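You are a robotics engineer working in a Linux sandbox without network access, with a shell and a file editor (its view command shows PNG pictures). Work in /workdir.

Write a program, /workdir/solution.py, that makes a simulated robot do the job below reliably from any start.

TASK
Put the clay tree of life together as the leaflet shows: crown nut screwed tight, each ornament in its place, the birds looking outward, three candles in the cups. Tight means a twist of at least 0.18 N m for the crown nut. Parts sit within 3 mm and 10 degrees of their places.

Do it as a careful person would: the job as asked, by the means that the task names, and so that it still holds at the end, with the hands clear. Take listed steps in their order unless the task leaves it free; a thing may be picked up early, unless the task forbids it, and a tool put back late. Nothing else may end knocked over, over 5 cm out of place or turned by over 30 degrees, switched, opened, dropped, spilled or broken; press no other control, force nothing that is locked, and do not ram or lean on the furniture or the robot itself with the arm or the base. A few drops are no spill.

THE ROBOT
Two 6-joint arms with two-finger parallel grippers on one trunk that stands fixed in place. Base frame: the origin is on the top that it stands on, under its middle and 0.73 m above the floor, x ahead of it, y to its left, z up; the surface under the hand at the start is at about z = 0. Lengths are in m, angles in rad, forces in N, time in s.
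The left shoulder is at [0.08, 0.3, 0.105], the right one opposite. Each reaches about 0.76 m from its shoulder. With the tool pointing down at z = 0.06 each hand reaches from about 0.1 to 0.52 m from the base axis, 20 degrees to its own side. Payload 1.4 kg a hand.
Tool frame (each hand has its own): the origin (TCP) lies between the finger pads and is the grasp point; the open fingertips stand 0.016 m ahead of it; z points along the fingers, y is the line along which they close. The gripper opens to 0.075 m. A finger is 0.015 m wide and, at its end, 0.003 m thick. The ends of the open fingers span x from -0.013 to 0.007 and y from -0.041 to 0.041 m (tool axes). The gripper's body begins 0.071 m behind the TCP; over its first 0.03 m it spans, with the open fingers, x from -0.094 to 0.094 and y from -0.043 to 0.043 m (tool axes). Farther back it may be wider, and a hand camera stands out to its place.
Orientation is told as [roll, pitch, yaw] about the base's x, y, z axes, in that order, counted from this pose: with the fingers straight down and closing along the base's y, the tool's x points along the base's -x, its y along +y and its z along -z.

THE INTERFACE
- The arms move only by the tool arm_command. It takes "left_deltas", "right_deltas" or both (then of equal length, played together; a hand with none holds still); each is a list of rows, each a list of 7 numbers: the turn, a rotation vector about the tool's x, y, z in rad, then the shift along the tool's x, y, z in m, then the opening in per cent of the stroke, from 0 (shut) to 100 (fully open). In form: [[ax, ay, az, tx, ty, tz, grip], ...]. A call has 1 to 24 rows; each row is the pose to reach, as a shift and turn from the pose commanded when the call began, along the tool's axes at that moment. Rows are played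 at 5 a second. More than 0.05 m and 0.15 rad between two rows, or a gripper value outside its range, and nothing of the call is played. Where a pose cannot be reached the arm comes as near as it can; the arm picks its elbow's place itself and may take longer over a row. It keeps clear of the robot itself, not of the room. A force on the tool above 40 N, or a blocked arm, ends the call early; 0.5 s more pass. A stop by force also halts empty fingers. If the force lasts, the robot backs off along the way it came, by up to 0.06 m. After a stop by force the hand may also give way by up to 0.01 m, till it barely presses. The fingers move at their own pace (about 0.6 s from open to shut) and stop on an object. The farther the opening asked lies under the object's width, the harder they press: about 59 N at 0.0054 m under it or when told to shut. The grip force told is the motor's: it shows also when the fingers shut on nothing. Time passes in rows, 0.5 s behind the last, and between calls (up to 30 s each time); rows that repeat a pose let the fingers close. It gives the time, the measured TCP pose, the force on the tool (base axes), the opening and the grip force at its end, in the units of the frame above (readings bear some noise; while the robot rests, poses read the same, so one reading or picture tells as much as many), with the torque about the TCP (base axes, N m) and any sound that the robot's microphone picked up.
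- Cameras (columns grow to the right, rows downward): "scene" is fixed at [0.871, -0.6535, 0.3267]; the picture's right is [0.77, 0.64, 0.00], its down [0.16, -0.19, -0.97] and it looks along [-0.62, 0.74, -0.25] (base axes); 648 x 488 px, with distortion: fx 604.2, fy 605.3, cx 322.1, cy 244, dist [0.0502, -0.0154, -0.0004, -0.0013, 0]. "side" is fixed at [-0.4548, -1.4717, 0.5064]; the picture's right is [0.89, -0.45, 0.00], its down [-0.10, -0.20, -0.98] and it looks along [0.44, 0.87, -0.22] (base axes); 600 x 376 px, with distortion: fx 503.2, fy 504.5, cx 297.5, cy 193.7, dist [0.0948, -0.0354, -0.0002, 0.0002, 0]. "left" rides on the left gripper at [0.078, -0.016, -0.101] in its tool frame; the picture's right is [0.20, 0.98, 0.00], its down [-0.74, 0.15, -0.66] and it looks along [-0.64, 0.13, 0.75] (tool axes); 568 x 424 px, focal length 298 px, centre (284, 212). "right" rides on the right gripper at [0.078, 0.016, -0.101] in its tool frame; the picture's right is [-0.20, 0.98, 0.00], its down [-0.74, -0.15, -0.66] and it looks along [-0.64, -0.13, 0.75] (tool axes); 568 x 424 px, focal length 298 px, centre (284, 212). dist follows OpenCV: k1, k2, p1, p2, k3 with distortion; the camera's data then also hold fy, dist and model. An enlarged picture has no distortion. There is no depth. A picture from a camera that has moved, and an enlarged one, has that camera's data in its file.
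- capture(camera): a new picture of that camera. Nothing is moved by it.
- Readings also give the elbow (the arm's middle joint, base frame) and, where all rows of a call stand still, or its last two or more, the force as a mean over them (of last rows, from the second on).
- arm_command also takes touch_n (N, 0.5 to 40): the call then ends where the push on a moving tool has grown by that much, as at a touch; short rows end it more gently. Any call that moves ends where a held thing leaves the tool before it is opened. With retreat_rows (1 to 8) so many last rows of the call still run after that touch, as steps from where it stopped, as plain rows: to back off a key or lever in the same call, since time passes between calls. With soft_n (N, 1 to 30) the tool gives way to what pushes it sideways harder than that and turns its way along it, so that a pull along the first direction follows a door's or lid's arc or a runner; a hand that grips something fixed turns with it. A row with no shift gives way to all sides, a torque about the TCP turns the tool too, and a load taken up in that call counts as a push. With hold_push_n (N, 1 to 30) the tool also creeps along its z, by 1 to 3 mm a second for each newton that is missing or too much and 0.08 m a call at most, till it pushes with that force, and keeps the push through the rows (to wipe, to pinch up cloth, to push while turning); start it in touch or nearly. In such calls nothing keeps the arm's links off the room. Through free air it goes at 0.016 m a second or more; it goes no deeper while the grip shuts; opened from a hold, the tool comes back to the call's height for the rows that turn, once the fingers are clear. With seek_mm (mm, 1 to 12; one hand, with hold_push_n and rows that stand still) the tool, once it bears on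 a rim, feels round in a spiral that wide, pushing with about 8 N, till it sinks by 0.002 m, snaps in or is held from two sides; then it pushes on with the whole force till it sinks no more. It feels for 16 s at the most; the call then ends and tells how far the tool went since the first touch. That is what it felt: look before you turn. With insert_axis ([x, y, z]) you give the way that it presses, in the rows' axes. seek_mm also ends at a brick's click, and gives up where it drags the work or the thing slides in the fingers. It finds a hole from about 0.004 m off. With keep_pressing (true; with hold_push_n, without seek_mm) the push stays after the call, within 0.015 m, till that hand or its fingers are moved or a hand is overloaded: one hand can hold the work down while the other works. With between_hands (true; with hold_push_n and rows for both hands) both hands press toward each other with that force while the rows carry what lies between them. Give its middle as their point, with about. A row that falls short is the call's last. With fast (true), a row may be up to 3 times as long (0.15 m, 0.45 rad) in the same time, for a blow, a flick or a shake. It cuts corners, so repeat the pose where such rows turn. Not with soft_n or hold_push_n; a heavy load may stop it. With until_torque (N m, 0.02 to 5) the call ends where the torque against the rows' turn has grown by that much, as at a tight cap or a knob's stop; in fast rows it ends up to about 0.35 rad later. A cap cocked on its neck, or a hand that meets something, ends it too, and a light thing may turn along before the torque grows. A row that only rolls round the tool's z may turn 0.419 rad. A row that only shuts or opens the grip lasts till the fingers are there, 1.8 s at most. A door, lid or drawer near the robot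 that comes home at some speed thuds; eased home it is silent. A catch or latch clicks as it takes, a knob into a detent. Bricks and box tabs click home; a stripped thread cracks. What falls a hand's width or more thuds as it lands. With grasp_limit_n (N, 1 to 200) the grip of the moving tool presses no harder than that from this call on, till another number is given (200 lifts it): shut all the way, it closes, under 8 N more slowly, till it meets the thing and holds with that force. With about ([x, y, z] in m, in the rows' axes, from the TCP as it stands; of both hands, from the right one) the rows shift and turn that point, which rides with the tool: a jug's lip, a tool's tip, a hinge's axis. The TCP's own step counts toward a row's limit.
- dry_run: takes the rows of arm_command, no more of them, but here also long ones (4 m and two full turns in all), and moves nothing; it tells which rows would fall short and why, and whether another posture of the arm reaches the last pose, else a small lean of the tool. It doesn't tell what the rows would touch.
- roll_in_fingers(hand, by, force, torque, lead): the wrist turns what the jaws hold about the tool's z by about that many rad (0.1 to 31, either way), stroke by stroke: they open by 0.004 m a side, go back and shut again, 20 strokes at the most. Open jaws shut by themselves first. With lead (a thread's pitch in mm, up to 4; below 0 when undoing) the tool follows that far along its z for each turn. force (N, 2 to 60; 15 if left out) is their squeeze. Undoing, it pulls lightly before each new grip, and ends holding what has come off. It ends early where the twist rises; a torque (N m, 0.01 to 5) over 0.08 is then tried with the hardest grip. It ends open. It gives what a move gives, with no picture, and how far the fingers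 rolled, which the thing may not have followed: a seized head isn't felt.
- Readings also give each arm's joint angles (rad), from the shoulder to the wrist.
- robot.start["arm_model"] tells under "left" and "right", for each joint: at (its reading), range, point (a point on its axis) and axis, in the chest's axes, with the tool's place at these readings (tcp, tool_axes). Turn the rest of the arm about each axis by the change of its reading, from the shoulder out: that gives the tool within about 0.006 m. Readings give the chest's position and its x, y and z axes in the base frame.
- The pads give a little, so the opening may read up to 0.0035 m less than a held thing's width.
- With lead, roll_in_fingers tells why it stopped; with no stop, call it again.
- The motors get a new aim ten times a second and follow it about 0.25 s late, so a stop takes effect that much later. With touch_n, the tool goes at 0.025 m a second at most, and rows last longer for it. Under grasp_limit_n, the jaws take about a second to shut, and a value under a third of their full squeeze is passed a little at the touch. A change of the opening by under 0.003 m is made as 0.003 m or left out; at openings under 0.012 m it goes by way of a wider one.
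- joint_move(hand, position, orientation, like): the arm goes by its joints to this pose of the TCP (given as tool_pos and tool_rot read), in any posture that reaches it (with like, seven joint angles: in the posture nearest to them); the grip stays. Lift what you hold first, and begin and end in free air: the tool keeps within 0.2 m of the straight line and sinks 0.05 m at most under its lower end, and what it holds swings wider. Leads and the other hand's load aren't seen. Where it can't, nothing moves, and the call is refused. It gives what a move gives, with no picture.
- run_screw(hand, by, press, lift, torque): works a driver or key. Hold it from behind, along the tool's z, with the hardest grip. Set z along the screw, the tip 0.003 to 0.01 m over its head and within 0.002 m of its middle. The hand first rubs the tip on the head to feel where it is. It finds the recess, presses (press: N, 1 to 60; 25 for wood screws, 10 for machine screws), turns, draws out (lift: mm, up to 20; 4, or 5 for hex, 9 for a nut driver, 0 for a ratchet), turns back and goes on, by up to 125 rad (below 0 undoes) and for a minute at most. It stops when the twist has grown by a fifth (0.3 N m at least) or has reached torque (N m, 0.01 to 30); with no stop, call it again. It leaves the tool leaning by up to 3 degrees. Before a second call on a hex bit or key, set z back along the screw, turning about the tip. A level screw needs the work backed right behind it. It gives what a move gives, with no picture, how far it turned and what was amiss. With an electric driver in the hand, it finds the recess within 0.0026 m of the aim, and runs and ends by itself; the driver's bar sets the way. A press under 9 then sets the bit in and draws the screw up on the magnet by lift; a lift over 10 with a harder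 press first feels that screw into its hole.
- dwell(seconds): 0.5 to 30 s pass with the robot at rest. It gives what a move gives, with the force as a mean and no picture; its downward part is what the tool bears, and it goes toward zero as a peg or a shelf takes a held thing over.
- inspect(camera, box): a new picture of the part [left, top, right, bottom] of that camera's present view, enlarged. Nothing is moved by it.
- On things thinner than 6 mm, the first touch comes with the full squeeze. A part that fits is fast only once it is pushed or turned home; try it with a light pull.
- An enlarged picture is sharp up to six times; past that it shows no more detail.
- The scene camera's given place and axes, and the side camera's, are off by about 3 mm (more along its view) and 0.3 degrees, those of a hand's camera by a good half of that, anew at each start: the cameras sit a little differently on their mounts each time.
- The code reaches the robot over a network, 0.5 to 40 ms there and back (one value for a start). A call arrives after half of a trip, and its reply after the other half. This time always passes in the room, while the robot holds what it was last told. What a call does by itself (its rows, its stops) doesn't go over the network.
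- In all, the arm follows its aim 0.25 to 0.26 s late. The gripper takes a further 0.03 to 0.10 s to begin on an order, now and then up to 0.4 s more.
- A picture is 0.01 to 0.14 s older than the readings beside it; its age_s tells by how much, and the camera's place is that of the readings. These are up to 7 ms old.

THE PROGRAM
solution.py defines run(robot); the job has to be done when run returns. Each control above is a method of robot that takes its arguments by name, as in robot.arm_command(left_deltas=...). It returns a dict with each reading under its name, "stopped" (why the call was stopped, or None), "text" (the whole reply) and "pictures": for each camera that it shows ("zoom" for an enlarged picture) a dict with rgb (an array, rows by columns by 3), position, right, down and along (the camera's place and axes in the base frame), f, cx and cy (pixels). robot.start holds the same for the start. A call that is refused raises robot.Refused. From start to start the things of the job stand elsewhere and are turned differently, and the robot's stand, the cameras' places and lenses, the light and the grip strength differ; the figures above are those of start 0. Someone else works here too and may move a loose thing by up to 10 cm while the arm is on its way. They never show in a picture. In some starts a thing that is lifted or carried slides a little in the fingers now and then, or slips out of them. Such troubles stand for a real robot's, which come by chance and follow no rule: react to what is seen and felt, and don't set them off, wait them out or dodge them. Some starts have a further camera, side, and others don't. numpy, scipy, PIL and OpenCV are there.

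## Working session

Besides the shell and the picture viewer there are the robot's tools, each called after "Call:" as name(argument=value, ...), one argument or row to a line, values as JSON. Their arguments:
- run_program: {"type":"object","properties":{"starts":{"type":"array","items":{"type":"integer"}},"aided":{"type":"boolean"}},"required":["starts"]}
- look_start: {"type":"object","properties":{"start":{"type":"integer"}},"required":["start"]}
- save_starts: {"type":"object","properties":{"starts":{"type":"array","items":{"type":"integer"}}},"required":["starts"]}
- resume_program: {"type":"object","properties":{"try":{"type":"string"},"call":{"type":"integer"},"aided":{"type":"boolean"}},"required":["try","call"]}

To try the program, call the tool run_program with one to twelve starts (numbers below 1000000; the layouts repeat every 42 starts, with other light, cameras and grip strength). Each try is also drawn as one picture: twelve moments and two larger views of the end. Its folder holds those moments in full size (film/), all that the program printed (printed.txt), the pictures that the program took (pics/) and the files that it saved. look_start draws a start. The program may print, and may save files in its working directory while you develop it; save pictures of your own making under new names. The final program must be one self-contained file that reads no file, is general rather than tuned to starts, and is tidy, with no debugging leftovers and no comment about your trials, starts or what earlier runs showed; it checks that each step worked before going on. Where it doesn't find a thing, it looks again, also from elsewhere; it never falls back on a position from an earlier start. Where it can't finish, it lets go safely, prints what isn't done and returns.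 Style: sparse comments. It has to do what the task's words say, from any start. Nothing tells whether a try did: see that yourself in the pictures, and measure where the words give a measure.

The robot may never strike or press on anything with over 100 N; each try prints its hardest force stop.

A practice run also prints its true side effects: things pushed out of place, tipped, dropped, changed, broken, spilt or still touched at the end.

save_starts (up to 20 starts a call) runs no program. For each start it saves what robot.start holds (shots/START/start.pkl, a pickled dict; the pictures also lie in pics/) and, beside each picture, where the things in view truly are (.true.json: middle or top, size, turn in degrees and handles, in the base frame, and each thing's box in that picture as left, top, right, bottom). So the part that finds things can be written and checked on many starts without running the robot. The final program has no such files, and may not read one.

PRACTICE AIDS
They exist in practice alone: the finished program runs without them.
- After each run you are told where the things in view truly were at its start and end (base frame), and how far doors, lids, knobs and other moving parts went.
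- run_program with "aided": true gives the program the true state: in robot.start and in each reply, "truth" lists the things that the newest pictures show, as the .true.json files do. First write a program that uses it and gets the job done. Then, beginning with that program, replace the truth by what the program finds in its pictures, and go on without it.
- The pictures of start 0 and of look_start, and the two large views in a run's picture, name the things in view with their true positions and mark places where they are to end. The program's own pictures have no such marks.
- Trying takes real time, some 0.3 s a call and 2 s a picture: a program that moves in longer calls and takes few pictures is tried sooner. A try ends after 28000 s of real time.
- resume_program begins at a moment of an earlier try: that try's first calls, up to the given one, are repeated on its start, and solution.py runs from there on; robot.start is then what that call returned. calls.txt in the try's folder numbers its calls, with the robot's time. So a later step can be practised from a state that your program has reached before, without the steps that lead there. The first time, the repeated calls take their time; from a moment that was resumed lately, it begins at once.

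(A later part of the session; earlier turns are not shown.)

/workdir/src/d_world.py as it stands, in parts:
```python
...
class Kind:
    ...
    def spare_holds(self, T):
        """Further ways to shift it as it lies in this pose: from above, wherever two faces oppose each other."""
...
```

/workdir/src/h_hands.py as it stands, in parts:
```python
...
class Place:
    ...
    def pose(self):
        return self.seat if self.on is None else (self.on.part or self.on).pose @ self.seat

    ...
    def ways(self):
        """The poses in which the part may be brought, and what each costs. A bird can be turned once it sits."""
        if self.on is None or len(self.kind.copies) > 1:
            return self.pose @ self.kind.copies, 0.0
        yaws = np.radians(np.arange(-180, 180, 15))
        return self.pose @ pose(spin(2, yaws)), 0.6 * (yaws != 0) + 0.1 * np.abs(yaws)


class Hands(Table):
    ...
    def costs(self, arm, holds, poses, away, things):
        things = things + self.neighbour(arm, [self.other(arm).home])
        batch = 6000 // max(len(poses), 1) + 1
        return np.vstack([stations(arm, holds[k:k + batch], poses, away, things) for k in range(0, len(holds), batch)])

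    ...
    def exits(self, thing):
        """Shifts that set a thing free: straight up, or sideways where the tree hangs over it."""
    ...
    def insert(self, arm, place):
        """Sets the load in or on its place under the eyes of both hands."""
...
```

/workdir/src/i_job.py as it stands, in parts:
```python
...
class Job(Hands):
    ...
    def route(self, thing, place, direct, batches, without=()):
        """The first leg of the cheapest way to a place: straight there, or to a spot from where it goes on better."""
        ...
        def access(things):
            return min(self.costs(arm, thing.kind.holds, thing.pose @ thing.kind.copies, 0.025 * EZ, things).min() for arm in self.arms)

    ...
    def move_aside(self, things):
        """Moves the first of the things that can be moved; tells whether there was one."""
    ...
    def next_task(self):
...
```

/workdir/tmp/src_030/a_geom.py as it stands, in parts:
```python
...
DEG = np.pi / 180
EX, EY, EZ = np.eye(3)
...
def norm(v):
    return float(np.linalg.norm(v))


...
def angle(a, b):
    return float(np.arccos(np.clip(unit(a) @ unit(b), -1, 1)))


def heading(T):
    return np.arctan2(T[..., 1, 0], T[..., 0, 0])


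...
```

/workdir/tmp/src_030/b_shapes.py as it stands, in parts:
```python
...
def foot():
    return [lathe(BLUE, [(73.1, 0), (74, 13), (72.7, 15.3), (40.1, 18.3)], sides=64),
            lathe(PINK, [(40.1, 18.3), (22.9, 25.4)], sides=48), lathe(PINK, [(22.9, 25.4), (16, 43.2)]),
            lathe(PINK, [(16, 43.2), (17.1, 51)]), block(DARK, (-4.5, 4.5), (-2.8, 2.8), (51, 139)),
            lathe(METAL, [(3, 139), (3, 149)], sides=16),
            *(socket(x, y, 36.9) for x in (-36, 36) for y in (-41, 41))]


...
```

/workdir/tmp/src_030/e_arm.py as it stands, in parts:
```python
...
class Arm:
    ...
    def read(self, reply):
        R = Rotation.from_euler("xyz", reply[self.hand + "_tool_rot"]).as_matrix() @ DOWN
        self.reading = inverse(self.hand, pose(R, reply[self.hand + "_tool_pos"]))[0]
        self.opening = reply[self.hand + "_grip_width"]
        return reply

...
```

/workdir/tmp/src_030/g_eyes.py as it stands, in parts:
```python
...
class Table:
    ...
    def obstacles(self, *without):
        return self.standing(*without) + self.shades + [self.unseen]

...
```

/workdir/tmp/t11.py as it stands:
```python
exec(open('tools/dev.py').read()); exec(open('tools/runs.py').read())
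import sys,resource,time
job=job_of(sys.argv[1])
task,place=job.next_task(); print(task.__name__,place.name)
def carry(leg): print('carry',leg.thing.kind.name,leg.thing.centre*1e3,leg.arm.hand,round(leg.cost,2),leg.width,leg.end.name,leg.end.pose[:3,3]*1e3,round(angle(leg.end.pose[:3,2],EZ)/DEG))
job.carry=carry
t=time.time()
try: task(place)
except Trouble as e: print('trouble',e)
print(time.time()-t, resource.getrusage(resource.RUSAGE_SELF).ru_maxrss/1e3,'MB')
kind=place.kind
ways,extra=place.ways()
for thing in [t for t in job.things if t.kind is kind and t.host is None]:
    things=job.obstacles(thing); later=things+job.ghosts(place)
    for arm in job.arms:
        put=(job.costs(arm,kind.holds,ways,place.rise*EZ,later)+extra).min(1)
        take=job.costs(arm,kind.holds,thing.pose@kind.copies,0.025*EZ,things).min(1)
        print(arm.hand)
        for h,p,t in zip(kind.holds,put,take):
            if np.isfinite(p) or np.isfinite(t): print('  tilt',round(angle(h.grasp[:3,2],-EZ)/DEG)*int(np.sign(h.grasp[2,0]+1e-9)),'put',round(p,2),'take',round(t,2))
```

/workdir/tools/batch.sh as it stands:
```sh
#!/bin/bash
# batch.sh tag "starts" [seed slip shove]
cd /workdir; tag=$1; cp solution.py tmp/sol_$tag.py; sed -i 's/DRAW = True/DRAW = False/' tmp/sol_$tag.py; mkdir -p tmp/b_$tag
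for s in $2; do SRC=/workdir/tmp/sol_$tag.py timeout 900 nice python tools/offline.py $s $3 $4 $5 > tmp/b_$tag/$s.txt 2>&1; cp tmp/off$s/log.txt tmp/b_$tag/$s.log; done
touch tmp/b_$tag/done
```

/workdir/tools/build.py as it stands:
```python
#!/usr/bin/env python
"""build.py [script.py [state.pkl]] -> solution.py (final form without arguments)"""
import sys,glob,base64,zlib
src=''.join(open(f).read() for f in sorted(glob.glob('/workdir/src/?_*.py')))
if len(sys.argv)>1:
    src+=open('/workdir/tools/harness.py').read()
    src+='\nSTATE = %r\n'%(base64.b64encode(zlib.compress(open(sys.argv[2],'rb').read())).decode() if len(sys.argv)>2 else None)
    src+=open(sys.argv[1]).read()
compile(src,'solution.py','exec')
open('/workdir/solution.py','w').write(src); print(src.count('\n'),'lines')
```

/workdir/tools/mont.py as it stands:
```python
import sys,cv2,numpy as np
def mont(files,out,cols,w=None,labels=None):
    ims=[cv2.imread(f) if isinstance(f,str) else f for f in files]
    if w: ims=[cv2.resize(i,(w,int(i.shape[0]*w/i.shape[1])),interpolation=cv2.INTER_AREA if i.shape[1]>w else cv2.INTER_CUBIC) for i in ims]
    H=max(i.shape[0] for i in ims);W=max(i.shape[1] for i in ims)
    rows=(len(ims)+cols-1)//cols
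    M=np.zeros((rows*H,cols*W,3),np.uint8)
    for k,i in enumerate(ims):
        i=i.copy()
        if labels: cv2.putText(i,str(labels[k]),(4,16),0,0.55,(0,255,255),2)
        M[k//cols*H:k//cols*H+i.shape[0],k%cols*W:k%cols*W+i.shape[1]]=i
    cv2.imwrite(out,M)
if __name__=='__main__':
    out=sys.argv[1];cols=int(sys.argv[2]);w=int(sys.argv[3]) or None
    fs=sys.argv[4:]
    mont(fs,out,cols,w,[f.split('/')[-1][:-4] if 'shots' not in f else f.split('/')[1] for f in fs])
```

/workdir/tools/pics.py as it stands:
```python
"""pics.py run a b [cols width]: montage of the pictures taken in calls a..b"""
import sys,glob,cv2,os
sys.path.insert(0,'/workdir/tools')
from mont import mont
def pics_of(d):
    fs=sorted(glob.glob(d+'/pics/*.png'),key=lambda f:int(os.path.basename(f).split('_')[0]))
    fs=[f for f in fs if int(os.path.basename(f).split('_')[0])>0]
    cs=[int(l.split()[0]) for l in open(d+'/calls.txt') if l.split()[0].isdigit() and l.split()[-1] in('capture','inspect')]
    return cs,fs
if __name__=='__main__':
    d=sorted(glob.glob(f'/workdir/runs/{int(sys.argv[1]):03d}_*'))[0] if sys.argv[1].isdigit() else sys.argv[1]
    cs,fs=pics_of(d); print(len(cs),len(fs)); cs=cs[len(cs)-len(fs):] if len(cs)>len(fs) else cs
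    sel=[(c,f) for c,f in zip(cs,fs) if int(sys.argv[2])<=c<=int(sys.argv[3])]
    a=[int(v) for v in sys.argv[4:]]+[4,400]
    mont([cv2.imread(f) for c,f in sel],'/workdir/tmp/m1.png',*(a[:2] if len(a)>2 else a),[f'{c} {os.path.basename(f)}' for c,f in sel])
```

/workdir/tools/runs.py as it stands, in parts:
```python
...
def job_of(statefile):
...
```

```bash
cd /workdir && python - <<'EOF'
import sys
sys.path.insert(0,'tools'); from ed import sub
sub('i','''        for batches, enough in ((0, 4.5), (4, np.inf)):''','''        for batches, enough in ((0, 4.5), (4, 8.0)):''')
sub('i','''        near = sorted(others, key=lambda t: min(norm(t.centre - u.centre) for u in parts + [ghost]) - t.kind.radius)[:4]
        for without in [[t] for t in near] + [near]:
            if any(np.isfinite(self.route(t, place, True, 2, without).cost) for t in parts) and self.move_aside(without):
                return
''','''        near = sorted(others, key=lambda t: min(norm(t.centre - u.centre) for u in parts + [ghost]) - t.kind.radius)
        for without in [[t] for t in near[:8]] + [near[:4]]:
            if any(self.route(t, place, True, 2, without).cost < leg.cost - 2.5 for t in parts) and self.move_aside(without):
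                return
        if np.isfinite(leg.cost):
            return self.carry(leg)
''')
EOF
python tmp/t11.py tmp/off0/state_0271_fill_back_right_cactus.pkl | head -3;  python tmp/t11.py tmp/off0/state_0227_fill_back_right_cactus.pkl | head -3; grep -h "  carry" tmp/b_f1/[1-9]*.log runs/030*/log.txt | awk '{for(i=1;i<=NF;i++) if($i=="cost") c=$(i+1); if(c>6.5) print c, $0}' | cut -c1-190 | sort -n | tail -40
```

```text
fill back right cactus
carry candle [ 395.51 -301.68   34.  ] right 2.97 0.018000000000000002 free spot [273.    38.99   0.  ] 0
33.87067103385925 293.116 MB
fill back right cactus
carry cactus [406.46 339.12  27.1 ] left 9.44 0.0245 free spot [253.63  48.91   0.  ] 0
25.653282403945923 307.14 MB
7.96   carry yellow bird [444.1 -28.4   7.2] tilt 90 right cost 7.96 w 26.000000000000004 in part 76 on table 15 -> free spot [170.4 -11.2   7.2] [call 415 t 489 real 46]
7.99   carry pomegranate [156.8 286.1  13.1] tilt 68 left cost 7.99 w 38.0 in part 80 on table 30 -> free spot [ 227.8 -200.4    4.9] [call 223 t 250 real 58]
8.04   carry teal bird [455.7 -45.7   7.2] tilt 90 right cost 8.04 w 6.0 in part 105 on table 15 -> free spot [ 330.4 -295.6    7.2] [call 585 t 741 real 71]
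8.06   carry teal bird [ 119.2 -144.     7.2] tilt 90 left cost 8.06 w 26.000000000000004 in part 96 on table 15 -> free spot [288.1 319.9   7.2] [call 802 t 1153 real 1957]
8.11   carry yellow bird [210.8 421.3   7.2] tilt 90 left cost 8.11 w 24.0 in part 90 on table 0 -> free spot [178.9 259.4   7.2] [call 631 t 793 real 98]
8.11   carry yellow bird [388.  -73.4   7.2] tilt 90 right cost 8.11 w 26.000000000000004 in part 90 on table 0 -> free spot [ 137.  -437.1    7.2] [call 434 t 517 real 60]
8.14   carry teal bird [513.4  57.7   7.2] tilt 90 left cost 8.14 w 32.0 in part 89 on table 30 -> free spot [207.7 414.    7.2] [call 687 t 1026 real 1647]
8.17   carry yellow bird [426.6 -69.1   7.2] tilt 90 right cost 8.17 w 8.6 in part 90 on table 0 -> free spot [190.8  50.6   7.2] [call 416 t 506 real 65]
8.18   carry teal bird [380.7   9.8   7.2] tilt 90 left cost 8.18 w 26.000000000000004 in part 95 on table 30 -> free spot [ 209.  -172.4    7.2] [call 672 t 811 real 82]
8.23   carry teal bird [ 348.6 -372.5    7.2] tilt 90 right cost 8.23 w 26.000000000000004 in part 90 on table 0 -> free spot [140.6  74.4   7.2] [call 610 t 749 real 60]
8.25   carry teal bird [414.5 -73.1   7.2] tilt 90 left cost 8.25 w 24.0 in part 61 on table 30 -> free spot [244.4 255.9   7.2] [call 852 t 1100 real 1960]
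8.26   carry teal bird [373.5  12.6   7.2] tilt 90 left cost 8.26 w 20.0 in part 102 on table 15 -> free spot [328.4 153.1   7.2] [call 671 t 946 real 1522]
8.34   carry yellow bird [536.7  74.8   7.2] tilt 90 right cost 8.34 w 32.0 in part 88 on table 30 -> free spot [ 418.5 -271.6    7.2] [call 639 t 784 real 87]
8.35   carry yellow bird [403.6 -84.2   7.2] tilt 90 right cost 8.35 w 10.0 in part 90 on table 0 -> free spot [ 414.7 -153.2    7.2] [call 371 t 413 real 61]
8.43   carry cactus [189.2 207.8  12.8] tilt 91 left cost 8.43 w 24.5 in part 90 on table 1 -> free spot [126.4  64.8  15. ] [call 184 t 214 real 42]
8.46   carry teal bird [ 120.5 -146.9    7.2] tilt 90 left cost 8.46 w 26.000000000000004 in part 101 on table 30 -> free spot [286.6 357.9   7.2] [call 824 t 1189 real 1997]
8.52   carry teal bird [321.4  70.2   7.2] tilt 90 left cost 8.52 w 20.0 in part 90 on table 0 -> free spot [337.6 197.2   7.2] [call 781 t 1019 real 1231]
8.52   carry yellow bird [379.7 -68.    7.2] tilt 90 left cost 8.52 w 24.0 in part 76 on table 15 -> free spot [457.7 -12.    7.2] [call 737 t 1044 real 1790]
8.53   carry cactus [ 469.5 -121.9   12.7] tilt 91 right cost 8.53 w 24.0 in part 76 on table 15 -> free spot [ 455.9 -115.3   15. ] [call 578 t 732 real 858]
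8.7   carry teal bird [464.6  97.3   7.2] tilt 90 left cost 8.7 w 38.0 in part 98 on table 15 -> free spot [416.   73.2   7.2] [call 666 t 833 real 125]
8.99   carry yellow bird [328.2 197.7   7.2] tilt 90 left cost 8.99 w 32.0 in part 90 on table 15 -> free spot [334.  -80.9  10. ] [call 658 t 826 real 78]
9.0   carry pomegranate [ 435.  -226.9   21.5] tilt 147 right cost 9.0 w 28.0 in part 105 on table 43 -> free spot [ 176.  -411.3   15.6] [call 382 t 488 real 586]
9.03   carry teal bird [377.5 280.5   9.7] tilt 71 left cost 9.03 w 26.000000000000004 in part 80 on table 15 -> free spot [420.9  89.6  10. ] [call 612 t 765 real 87]
9.13   carry cactus [533.4 225.4  27.1] tilt 0 left cost 9.13 w 24.5 in part 20 on table 20 -> free spot [ 149.4 -179.5    0. ] [call 187 t 227 real 46]
9.23   carry teal bird [ 118.  -146.9    7.2] tilt 90 left cost 9.23 w 26.000000000000004 in part 96 on table 15 -> free spot [426.9 302.    7.2] [call 845 t 1232 real 2043]
9.23   carry yellow bird [340.6 157.8   7.2] tilt 90 left cost 9.23 w 24.0 in part 99 on table 15 -> free spot [393.9 -29.5   7.2] [call 677 t 849 real 141]
9.25   carry cactus [527.5 352.7  27.1] tilt 0 left cost 9.25 w 24.5 in part 20 on table 20 -> free spot [ 213.7 -188.2    0. ] [call 226 t 282 real 48]
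9.37   carry pomegranate [409.8  50.3  21.4] tilt 146 right cost 9.37 w 30.0 in part 136 on table 21 -> free spot [139.5 -52.2  15.6] [call 198 t 259 real 43]
9.5   carry teal bird [319.1  70.6  11.7] tilt 90 left cost 9.5 w 26.000000000000004 in part 105 on table 15 -> free spot [180.7 451.8  10. ] [call 197 t 299 real 341]
9.85   carry yellow bird [ 135.3 -461.3    7.2] tilt 90 right cost 9.85 w 8.6 in part 90 on table 0 -> free spot [ 167.8 -196.1    7.2] [call 722 t 869 real 87]
10.52   carry teal bird [318.5  71.9  23.8] tilt 4 left cost 10.52 w 14.0 in part 30 on table 30 -> free spot [409.6 194.3   0.1] [call 600 t 822 real 1000]
10.57   carry cactus [604.3 -11.   27.1] tilt 0 left cost 10.57 w 24.5 in part 50 on table 50 -> free spot [ 174.5 -251.     0. ] [call 249 t 345 real 39]
10.76   carry yellow bird [219.8 251.3  15. ] tilt 117 left cost 10.76 w 24.0 in part 107 on table 15 -> free spot [454.8 250.8  21.1] [call 672 t 831 real 93]
11.08   carry teal bird [321.6  74.   23.7] tilt 1 left cost 11.08 w 14.0 in part 30 on table 30 -> free spot [386.5 276.4   0. ] [call 879 t 1195 real 1397]
11.46   carry teal bird [317.7  66.1  23.7] tilt 5 left cost 11.46 w 14.0 in part 30 on table 27 -> free spot [402.8 222.8   0.1] [call 994 t 1330 real 1678]
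11.49   carry teal bird [322.2  73.8  23.6] tilt 9 left cost 11.49 w 14.0 in part 45 on table 36 -> free spot [385.  226.1   0.3] [call 1225 t 1669 real 2069]
11.97   carry teal bird [470.4  78.2   9.1] tilt 74 left cost 11.97 w 26.000000000000004 in part 69 on table 15 -> free spot [396.  381.4  10. ] [call 604 t 763 real 129]
13.77   carry teal bird [318.3  77.9  19. ] tilt 41 left cost 13.77 w 12.0 in part 35 on table 15 -> free spot [337.6 326.9   1.1] [call 1105 t 1492 real 1868]
16.34   carry teal bird [334.6  33.4  11.2] tilt 67 left cost 16.34 w 50.0 in part 37 on table 30 -> free spot [483.  136.3   1.9] [call 685 t 818 real 108]
18.42   carry teal bird [316.5  72.1  19.5] tilt 135 left cost 18.42 w 20.0 in part 125 on table 15 -> free spot [399.3 309.   21.1] [call 729 t 955 real 1156]
```

```bash
cd /workdir && pkill -f batch.sh; pkill -f offline.py; python tools/build.py tmp/empty.py && (nohup tools/batch.sh g1 "0" >/dev/null 2>&1 &) ; sleep 2; (nohup tools/batch.sh g2 "8 31" >/dev/null 2>&1 &); nproc; sleep 420; grep -h "RESULT\|HITS" tmp/b_g1/*.txt tmp/b_g2/*.txt
```

```text
2597 lines
2
HITS 0 []
RESULT 0 OK [] True
HITS 0 []
RESULT 31 FAIL ['teal bird', 'yellow bird', 'top candle', 'left candle', 'right candle'] True
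HITS 0 []
RESULT 8 OK [] True
```

View /workdir/tmp/m1.png

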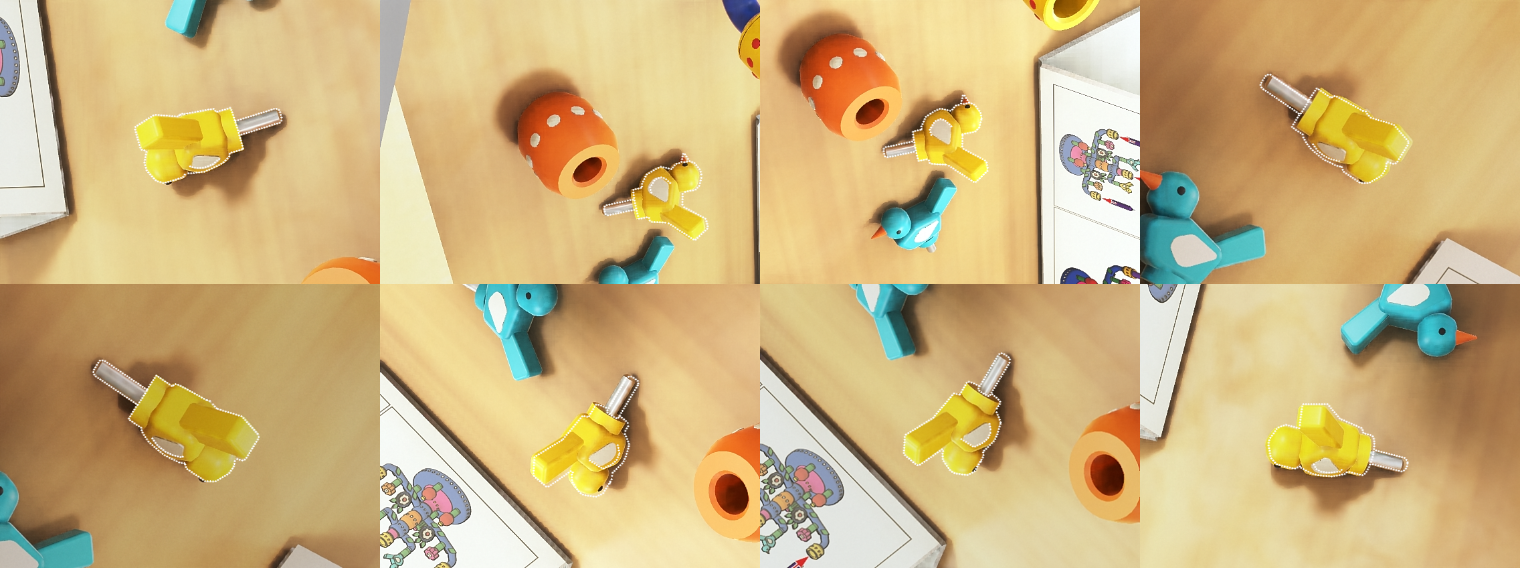

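```bash
cd /workdir && grep -n "^[A-Z]\|carry\|!!\|searched" tmp/b_g2/31.log | sed -n '/teal/,$p' | cut -c1-200 | head -50; cat tmp/b_g2/31.txt | cut -c1-200 | head -20; grep -n "carry" tmp/b_g1/0.log | cut -c1-170
```

```text
709:FILL teal bird [call 689 t 812 real 133]
710:  !! TROUBLE NoWay the teal bird cannot be reached ['<module>', 'run', 'work', 'fill'] [call 689 t 812 real 138]
711:RECOVER teal bird [call 689 t 812 real 138]
719:   searched: missing [] unsure [] [call 705 t 834 real 144]
720:FILL teal bird [call 705 t 834 real 144]
721:  !! TROUBLE NoWay the teal bird cannot be reached ['<module>', 'run', 'work', 'fill'] [call 705 t 834 real 148]
722:RECOVER teal bird [call 705 t 834 real 148]
730:   searched: missing [] unsure [] [call 724 t 858 real 155]
731:FILL teal bird [call 724 t 858 real 155]
732:  !! TROUBLE NoWay the teal bird cannot be reached ['<module>', 'run', 'work', 'fill'] [call 724 t 858 real 160]
733:RECOVER teal bird [call 724 t 858 real 160]
740:   searched: missing [] unsure [] [call 737 t 877 real 166]
741:FILL teal bird [call 737 t 877 real 166]
742:  !! TROUBLE NoWay the teal bird cannot be reached ['<module>', 'run', 'work', 'fill'] [call 737 t 877 real 171]
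743:RECOVER teal bird [call 737 t 877 real 171]
751:   searched: missing [] unsure [] [call 752 t 899 real 176]
752:FILL teal bird [call 752 t 899 real 176]
753:  !! TROUBLE NoWay the teal bird cannot be reached ['<module>', 'run', 'work', 'fill'] [call 752 t 899 real 181]
754:RECOVER teal bird [call 752 t 899 real 181]
762:   searched: missing [] unsure [] [call 767 t 919 real 187]
763:FILL teal bird [call 767 t 919 real 188]
764:  !! TROUBLE NoWay the teal bird cannot be reached ['<module>', 'run', 'work', 'fill'] [call 767 t 919 real 192]
765:RECOVER teal bird [call 767 t 919 real 192]
773:   searched: missing [] unsure [] [call 782 t 939 real 198]
774:FILL teal bird [call 782 t 939 real 198]
775:  !! TROUBLE NoWay the teal bird cannot be reached ['<module>', 'run', 'work', 'fill'] [call 782 t 939 real 203]
776:RECOVER teal bird [call 782 t 939 real 203]
784:   searched: missing [] unsure [] [call 797 t 959 real 209]
785:FILL teal bird [call 797 t 959 real 209]
786:  !! TROUBLE NoWay the teal bird cannot be reached ['<module>', 'run', 'work', 'fill'] [call 797 t 959 real 213]
787:RECOVER teal bird [call 797 t 959 real 213]
795:   searched: missing [] unsure [] [call 812 t 982 real 219]
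796:FILL teal bird [call 812 t 982 real 219]
797:  !! TROUBLE NoWay the teal bird cannot be reached ['<module>', 'run', 'work', 'fill'] [call 812 t 982 real 223]
798:RECOVER teal bird [call 812 t 982 real 223]
806:   searched: missing [] unsure [] [call 827 t 1005 real 229]
807:FILL teal bird [call 827 t 1005 real 229]
808:  !! TROUBLE NoWay the teal bird cannot be reached ['<module>', 'run', 'work', 'fill'] [call 827 t 1005 real 234]
809:RECOVER teal bird [call 827 t 1005 real 234]
817:   searched: missing [] unsure [] [call 842 t 1025 real 240]
818:FILL teal bird [call 842 t 1025 real 240]
819:  !! TROUBLE NoWay the teal bird cannot be reached ['<module>', 'run', 'work', 'fill'] [call 842 t 1025 real 244]
820:RECOVER teal bird [call 842 t 1025 real 244]
828:   searched: missing [] unsure [] [call 857 t 1048 real 250]
829:FILL teal bird [call 857 t 1048 real 250]
830:  !! TROUBLE NoWay the teal bird cannot be reached ['<module>', 'run', 'work', 'fill'] [call 857 t 1048 real 255]
831:RECOVER teal bird [call 857 t 1048 real 255]
839:   searched: missing [] unsure [] [call 872 t 1068 real 261]
840:FILL teal bird [call 872 t 1068 real 261]
841:  !! TROUBLE NoWay the teal bird cannot be reached ['<module>', 'run', 'work', 'fill'] [call 872 t 1068 real 266]
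teal bird: the teal bird cannot be reached
teal bird: the teal bird cannot be reached
teal bird: the teal bird cannot be reached
teal bird: the teal bird cannot be reached
teal bird: the teal bird cannot be reached
teal bird: the teal bird cannot be reached
teal bird: the teal bird cannot be reached
teal bird: the teal bird cannot be reached
teal bird: the teal bird cannot be reached
teal bird: the teal bird cannot be reached
teal bird: the teal bird cannot be reached
teal bird: the teal bird cannot be reached
teal bird: the teal bird cannot be reached
Not done: teal bird, yellow bird, top candle, left candle, right candle
[call 873 t 1071 real 266] pics 402
EVENTS [('grip', 'foot', np.float64(-0.1)), ('table', 'foot', np.float64(-0.0031)), ('grip', 'pomegranate', np.float64(0.3)), ('seated', 'pomegranate', [-0.2, -0.0, -0.9]), ('grip', 'pomegranate', np.
HITS 0 []
start 31 sim 1071 calls 472 pics 405 real 265
RESULT 31 FAIL ['teal bird', 'yellow bird', 'top candle', 'left candle', 'right candle'] True
86:  carry foot [433.1 -20.2  74.5] tilt 0 left cost 0.73 w 9.000000000000002 in part 30 on table 30 -> foot [372. -84.  -0.] [call 109 t 140 real 32]
116:  carry pomegranate [417.6 147.   22. ] tilt 0 left cost 1.12 w 28.0 in part 40 on table 40 -> front left pomegranate [341.9 -38.5  21.6] [call 147 t 211 real 35]
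146:  carry pomegranate [157.6 309.7  22. ] tilt 0 left cost 3.1 w 28.0 in part 20 on table 20 -> front right pomegranate [ 323.5 -108.1   21.6] [call 173 t 236 real 37]
176:  carry cactus [253.7 432.8  27.1] tilt 0 left cost 1.83 w 24.5 in part 10 on table 10 -> back left cactus [421.2 -59.4  21.6] [call 200 t 269 real 39]
206:  carry cactus [406.5 339.1  27.1] tilt 0 left cost 9.44 w 24.5 in part 20 on table 20 -> free spot [253.6  48.9   0. ] [call 227 t 300 real 66]
223:  carry cactus [253.5  48.8  27.1] tilt 0 right cost 1.11 w 24.5 in part 10 on table 10 -> back right cactus [ 402.8 -129.    21.6] [call 249 t 325 real 69]
253:  carry teal bird [337.   77.4   7.2] tilt 90 left cost 6.9 w 8.6 in part 90 on table 0 -> free spot [147.3 349.1   7.2] [call 276 t 356 real 75]
270:  carry long bough [482.2 227.2  31.4] tilt 0 left cost 3.63 w 7.0 in part 10 on table 10 -> free spot [430.5 157.1   0. ] [call 299 t 387 real 78]
284:  carry long bough [430.2 156.9  31.4] tilt 0 right cost 1.48 w 7.0 in part 30 on table 30 -> long bough [372.3 -83.7  50.5] [call 316 t 407 real 79]
317:  carry pink flower [225.3 141.   17.7] tilt 0 right cost 1.08 w 29.500000000000004 in part 20 on table 20 -> pink flower [395.4   3.2  69. ] [call 344 t 437 real 81]
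347:  carry orange flower [194.4 223.8  17.7] tilt 0 right cost 1.2 w 29.500000000000004 in part 30 on table 30 -> orange flower [ 349.3 -170.7   69. ] [call 370 t 462 re
377:  carry bead [ 473.4 -201.5   18. ] tilt 0 right cost 1.51 w 34.0 in part 20 on table 20 -> bead [372.3 -83.7  76.3] [call 396 t 487 real 87]
408:  carry short bough [ 491.8 -285.7   20.8] tilt 0 right cost 1.92 w 33.2 in part 20 on table 20 -> short bough [372.3 -83.7 112.2] [call 423 t 513 real 89]
439:  carry crown nut [214.2 -10.8  17. ] tilt 0 right cost 0.83 w 30.0 in part 20 on table 20 -> crown nut [372.3 -83.7 144. ] [call 450 t 541 real 92]
735:  carry teal bird [170.7 344.9   7.2] tilt 90 left cost 3.04 w 8.6 in part 83 on table 10 -> teal bird [404.1 -42.4 138.7] [call 656 t 805 real 109]
775:  carry yellow bird [168.   68.    7.2] tilt 90 left cost 3.53 w 8.6 in part 97 on table 10 -> yellow bird [ 340.5 -124.7  138.7] [call 694 t 845 real 112]
835:  carry candle [ 395.5 -301.7   34. ] tilt 0 right cost 1.06 w 18.000000000000004 in part 30 on table 30 -> top candle [372.2 -83.6 156.5] [call 756 t 922 real 120]
865:  carry candle [265.5 -96.   34. ] tilt 0 left cost 1.08 w 18.000000000000004 in part 40 on table 40 -> left candle [454.9  23.2  88.5] [call 781 t 943 real 122]
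895:  carry candle [ 397.8 -394.1   34. ] tilt 0 right cost 1.16 w 18.000000000000004 in part 20 on table 20 -> right candle [ 289.7 -190.4   88.5] [call 807 t 969 real 1
```

```bash
cd /workdir && cat > tmp/t14.py <<'EOF'
exec(open('tools/dev.py').read()); exec(open('tools/runs.py').read())
job=job_of(sys.argv[1])
task,place=job.next_task(); print(place.name, job.foot.pose[:3,3], heading(job.foot.pose)/DEG)
kind=place.kind; ways,extra=place.ways()
for t in job.things: print(t.kind.name,t.centre*1e3, round(angle(t.pose[:3,2],EZ)/DEG), t.pose[2,:3], t.host is not None)
for t in job.fixtures: print(t.kind.name,t.centre*1e3)
thing=[t for t in job.things if t.kind is kind][0]
holds=kind.holds+kind.spare_holds(thing.pose); print(len(kind.holds),len(holds), job.exits(thing))
allt=job.obstacles(thing)
for arm in job.arms:
    print(arm.hand,'take',np.sort(job.costs(arm,holds,thing.pose@kind.copies,0.025*EZ,allt).min(1))[:6], 'put', np.sort(job.costs(arm,kind.holds,ways,place.rise*EZ,allt).min(1))[:6])
    for t in allt:
        c=job.costs(arm,holds,thing.pose@kind.copies,0.025*EZ,[u for u in allt if u is not t]).min(1)
        if np.isfinite(c).any(): print('  without',t.kind.name, t.pose[:3,3]*1e3, np.sort(c)[:4])
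    print(' none', np.sort(job.costs(arm,holds,thing.pose@kind.copies,0.025*EZ,[]).min(1))[:6])
EOF
python tmp/t14.py tmp/off31/state_0689_fill_teal_bird.pkl; grep -n "carry\|  stand" tmp/b_g2/31.log | cut -c1-170
```

```text
teal bird [ 0.34 -0.08 -0.  ] -142.7580321234706
foot [335.99 -83.64  74.5 ] 0 [-0. -0.  1.] False
pomegranate [339.84 -29.21  43.62] 0 [-0.  0.  1.] True
pink flower [407.58 -29.1   86.7 ] 0 [-0.  0.  1.] True
teal bird [334.59  33.45  11.18] 67 [-0.    0.92  0.39] False
short bough [335.99 -83.64 132.95] 0 [-0.  0.  1.] True
candle [ 397.1  -464.98   34.  ] 0 [-0.  0.  1.] False
long bough [335.99 -83.64  81.85] 0 [-0.  0.  1.] True
bead [335.99 -83.64  94.3 ] 0 [-0.  0.  1.] True
candle [ 240.94 -321.05   34.  ] 0 [-0. -0.  1.] False
crown nut [336.06 -83.6  155.43] 0 [0. 0. 1.] True
orange flower [ 264.4  -138.18   86.7 ] 0 [-0.  0.  1.] True
yellow bird [450.28 331.47   7.2 ] 90 [ 0.  1. -0.] False
cactus [389.46 -94.49  48.7 ] 0 [-0.  0.  1.] True
candle [ 170.9  -510.23   34.  ] 0 [-0.  0.  1.] False
pomegranate [282.52 -72.79  43.62] 0 [-0.  0.  1.] True
cactus [ 332.14 -138.07   48.7 ] 0 [-0.  0.  1.] True
leaflet [657.49 -87.64 130.  ]
pin rack [313. 170.  10.]
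candle rack [ 319. -363.   10.]
110 197 [array([0.  , 0.  , 0.03])]
left take [inf inf inf inf inf inf] put [0.39 0.4  0.41 0.42 0.42 0.43]
  without pin rack [313. 170.   0.] [0.53 0.55 0.56 0.56]
  without pomegranate [339.84 -29.21  21.6 ] [1.23  inf  inf  inf]
 none [0.53 0.55 0.56 0.56 0.58 0.58]
right take [inf inf inf inf inf inf] put [0.45 0.47 0.49 0.51 0.53 0.53]
  without pin rack [313. 170.   0.] [0.62 0.63 0.67 0.67]
  without short bough [335.99 -83.64 112.2 ] [1.32  inf  inf  inf]
 none [0.33 0.34 0.39 0.4  0.54 0.54]
90:  stand [ 337.  -119.9    0. ] -25 -> [336. -84.  -0.] -120
92:  carry foot [ 337.  -119.9   74.5] tilt 0 right cost 0.71 w 5.6 in part 20 on table 20 -> foot [336. -84.  -0.] [call 181 t 210 real 51]
107:  carry pomegranate [203.9 -58.1  22. ] tilt 0 right cost 0.89 w 28.0 in part 10 on table 10 -> front left pomegranate [318.4 -32.   21.6] [call 198 t 230 real 52]
137:  carry pomegranate [156.8 286.1  13.1] tilt 68 left cost 13.84 w 30.0 in part 87 on table 30 -> free spot [ 183.1 -198.3    4.9] [call 223 t 250 real 84]
155:  carry pomegranate [ 164.3 -189.6   13.1] tilt 68 right cost 1.73 w 28.0 in part 50 on table 18 -> front right pomegranate [282.4 -94.4  21.6] [call 250 t 290 real 8
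185:  carry cactus [135.9 -95.   27.1] tilt 0 right cost 0.96 w 24.5 in part 10 on table 10 -> back left cactus [389.4 -73.   21.6] [call 277 t 323 real 90]
215:  carry cactus [432.2 294.5  27.1] tilt 0 left cost 7.71 w 24.5 in part 40 on table 40 -> free spot [ 213.5 -250.8   15. ] [call 303 t 350 real 98]
232:  carry cactus [ 207.1 -224.5   12.8] tilt 91 right cost 2.0 w 24.5 in part 60 on table 31 -> back right cactus [ 353.5 -135.3   21.6] [call 327 t 382 real 101]
262:  carry long bough [485.8 173.2  31.4] tilt 0 right cost 2.22 w 7.0 in part 50 on table 50 -> long bough [335.9 -83.7  50.5] [call 353 t 412 real 103]
293:  carry pink flower [139.   62.3  17.7] tilt 0 right cost 0.74 w 29.500000000000004 in part 20 on table 20 -> pink flower [380.8  -5.7  69. ] [call 380 t 440 real 106
323:  carry orange flower [425.9 235.5  17.7] tilt 0 left cost 3.87 w 29.500000000000004 in part 30 on table 30 -> orange flower [ 291.  -161.7   69. ] [call 406 t 464 re
353:  carry bead [ 489.3 -424.1   18. ] tilt 0 right cost 1.72 w 34.0 in part 20 on table 20 -> bead [335.9 -83.7  76.3] [call 429 t 489 real 112]
384:  carry short bough [ 464.2 -324.1   20.8] tilt 0 right cost 1.74 w 33.2 in part 20 on table 20 -> short bough [335.9 -83.7 112.2] [call 456 t 516 real 114]
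415:  carry crown nut [ 502.1 -108.    17. ] tilt 0 right cost 1.11 w 30.0 in part 30 on table 30 -> crown nut [335.9 -83.7 144. ] [call 483 t 542 real 116]
```

```bash
cd /workdir && python - <<'EOF'
import sys
sys.path.insert(0,'tools'); from ed import sub
sub('i','''        def access(things):
            return min(self.costs(arm, thing.kind.holds, thing.pose @ thing.kind.copies, 0.025 * EZ, things).min() for arm in self.arms)
''','''        def access(holds, things):
            return min(self.costs(arm, holds, thing.pose @ thing.kind.copies, 0.025 * EZ, things).min() for arm in self.arms)
''')
sub('i','''        cost = access(rest + [ghost])
        return cost > 2.5 and cost > access(rest) + 1
''','''        holds = thing.kind.holds
        if np.isinf(access(holds, rest)):
            holds = holds + thing.kind.spare_holds(thing.pose)
        cost = access(holds, rest + [ghost])
        return cost > 2.5 and cost > access(holds, rest) + 1
''')
EOF
python tools/build.py tmp/empty.py && (nohup tools/batch.sh g1 "31" >/dev/null 2>&1 &) ; sleep 2; (nohup tools/batch.sh g2 "40" >/dev/null 2>&1 &); sleep 230; grep -h "RESULT\|HITS" tmp/b_g1/31.txt tmp/b_g2/40.txt;  grep -n "carry\|  stand\|!!" tmp/b_g1/31.log | cut -c1-170
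```

```text
2600 lines
HITS 0 []
RESULT 31 OK [] True
HITS 0 []
RESULT 40 OK [] True
90:  stand [ 337.  -119.9    0. ] -25 -> [336. -84.  -0.] -120
92:  carry foot [ 337.  -119.9   74.5] tilt 0 right cost 0.71 w 5.6 in part 20 on table 20 -> foot [336. -84.  -0.] [call 181 t 210 real 50]
107:  carry pomegranate [203.9 -58.1  22. ] tilt 0 right cost 0.89 w 28.0 in part 10 on table 10 -> front left pomegranate [318.4 -32.   21.6] [call 198 t 230 real 52]
137:  carry pomegranate [156.8 286.1  13.1] tilt 68 left cost 13.84 w 30.0 in part 87 on table 30 -> free spot [ 183.1 -198.3    4.9] [call 223 t 250 real 86]
155:  carry pomegranate [ 164.3 -189.6   13.1] tilt 68 right cost 1.73 w 28.0 in part 50 on table 18 -> front right pomegranate [282.4 -94.4  21.6] [call 250 t 290 real 9
185:  carry cactus [135.9 -95.   27.1] tilt 0 right cost 0.96 w 24.5 in part 10 on table 10 -> back left cactus [389.4 -73.   21.6] [call 277 t 323 real 93]
215:  carry cactus [432.2 294.5  27.1] tilt 0 left cost 7.71 w 24.5 in part 40 on table 40 -> free spot [ 213.5 -250.8   15. ] [call 303 t 350 real 102]
232:  carry cactus [ 207.1 -224.5   12.8] tilt 91 right cost 2.0 w 24.5 in part 60 on table 31 -> back right cactus [ 353.5 -135.3   21.6] [call 327 t 382 real 106]
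262:  carry teal bird [334.6  33.4  11.2] tilt 67 left cost 10.24 w 26.000000000000004 in part 53 on table 15 -> free spot [ 131.3 -181.    10. ] [call 353 t 412 real 110
279:  carry long bough [485.8 173.2  31.4] tilt 0 right cost 2.22 w 7.0 in part 50 on table 50 -> long bough [335.9 -83.7  50.5] [call 375 t 436 real 113]
310:  carry pink flower [139.   62.3  17.7] tilt 0 right cost 0.74 w 29.500000000000004 in part 20 on table 20 -> pink flower [380.9  -5.7  69. ] [call 402 t 466 real 116
340:  carry orange flower [425.9 235.5  17.7] tilt 0 left cost 3.87 w 29.500000000000004 in part 30 on table 30 -> orange flower [ 291.  -161.6   69. ] [call 428 t 491 re
349:  !! TROUBLE NoWay no free way for the arm ['insert', 'post', '<genexpr>', 'visit', 'travel'] [call 439 t 506 real 122]
370:  carry bead [ 489.3 -424.1   18. ] tilt 0 right cost 1.72 w 34.0 in part 20 on table 20 -> bead [335.9 -83.7  76.3] [call 449 t 513 real 123]
401:  carry short bough [ 464.2 -324.1   20.8] tilt 0 right cost 1.74 w 33.2 in part 20 on table 20 -> short bough [335.9 -83.7 112.2] [call 476 t 541 real 125]
432:  carry crown nut [ 502.1 -108.    17. ] tilt 0 right cost 1.11 w 30.0 in part 30 on table 30 -> crown nut [335.9 -83.7 144. ] [call 503 t 567 real 127]
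463:  carry teal bird [ 136.5 -158.3    7.2] tilt 90 right cost 6.89 w 8.6 in part 90 on table 0 -> free spot [150.5 -74.7   7.2] [call 529 t 591 real 132]
727:  carry teal bird [154.7 -50.7   7.2] tilt 90 left cost 3.14 w 8.6 in part 76 on table 20 -> teal bird [378.  -53.  138.7] [call 724 t 848 real 149]
767:  carry yellow bird [450.3 331.5   7.2] tilt 90 left cost 5.19 w 8.6 in part 90 on table 0 -> yellow bird [ 293.9 -114.3  138.7] [call 763 t 893 real 153]
827:  carry candle [ 240.9 -321.1   34. ] tilt 0 right cost 1.06 w 18.000000000000004 in part 30 on table 30 -> top candle [336.1 -83.6 156.3] [call 825 t 970 real 162]
857:  carry candle [ 170.9 -510.2   34. ] tilt 0 right cost 1.53 w 18.000000000000004 in part 30 on table 30 -> left candle [445.3  -4.5  88.5] [call 850 t 992 real 164]
887:  carry candle [ 397.1 -465.    34. ] tilt 0 right cost 1.31 w 18.000000000000004 in part 20 on table 20 -> right candle [ 226.6 -162.8   88.5] [call 876 t 1020 real 
```

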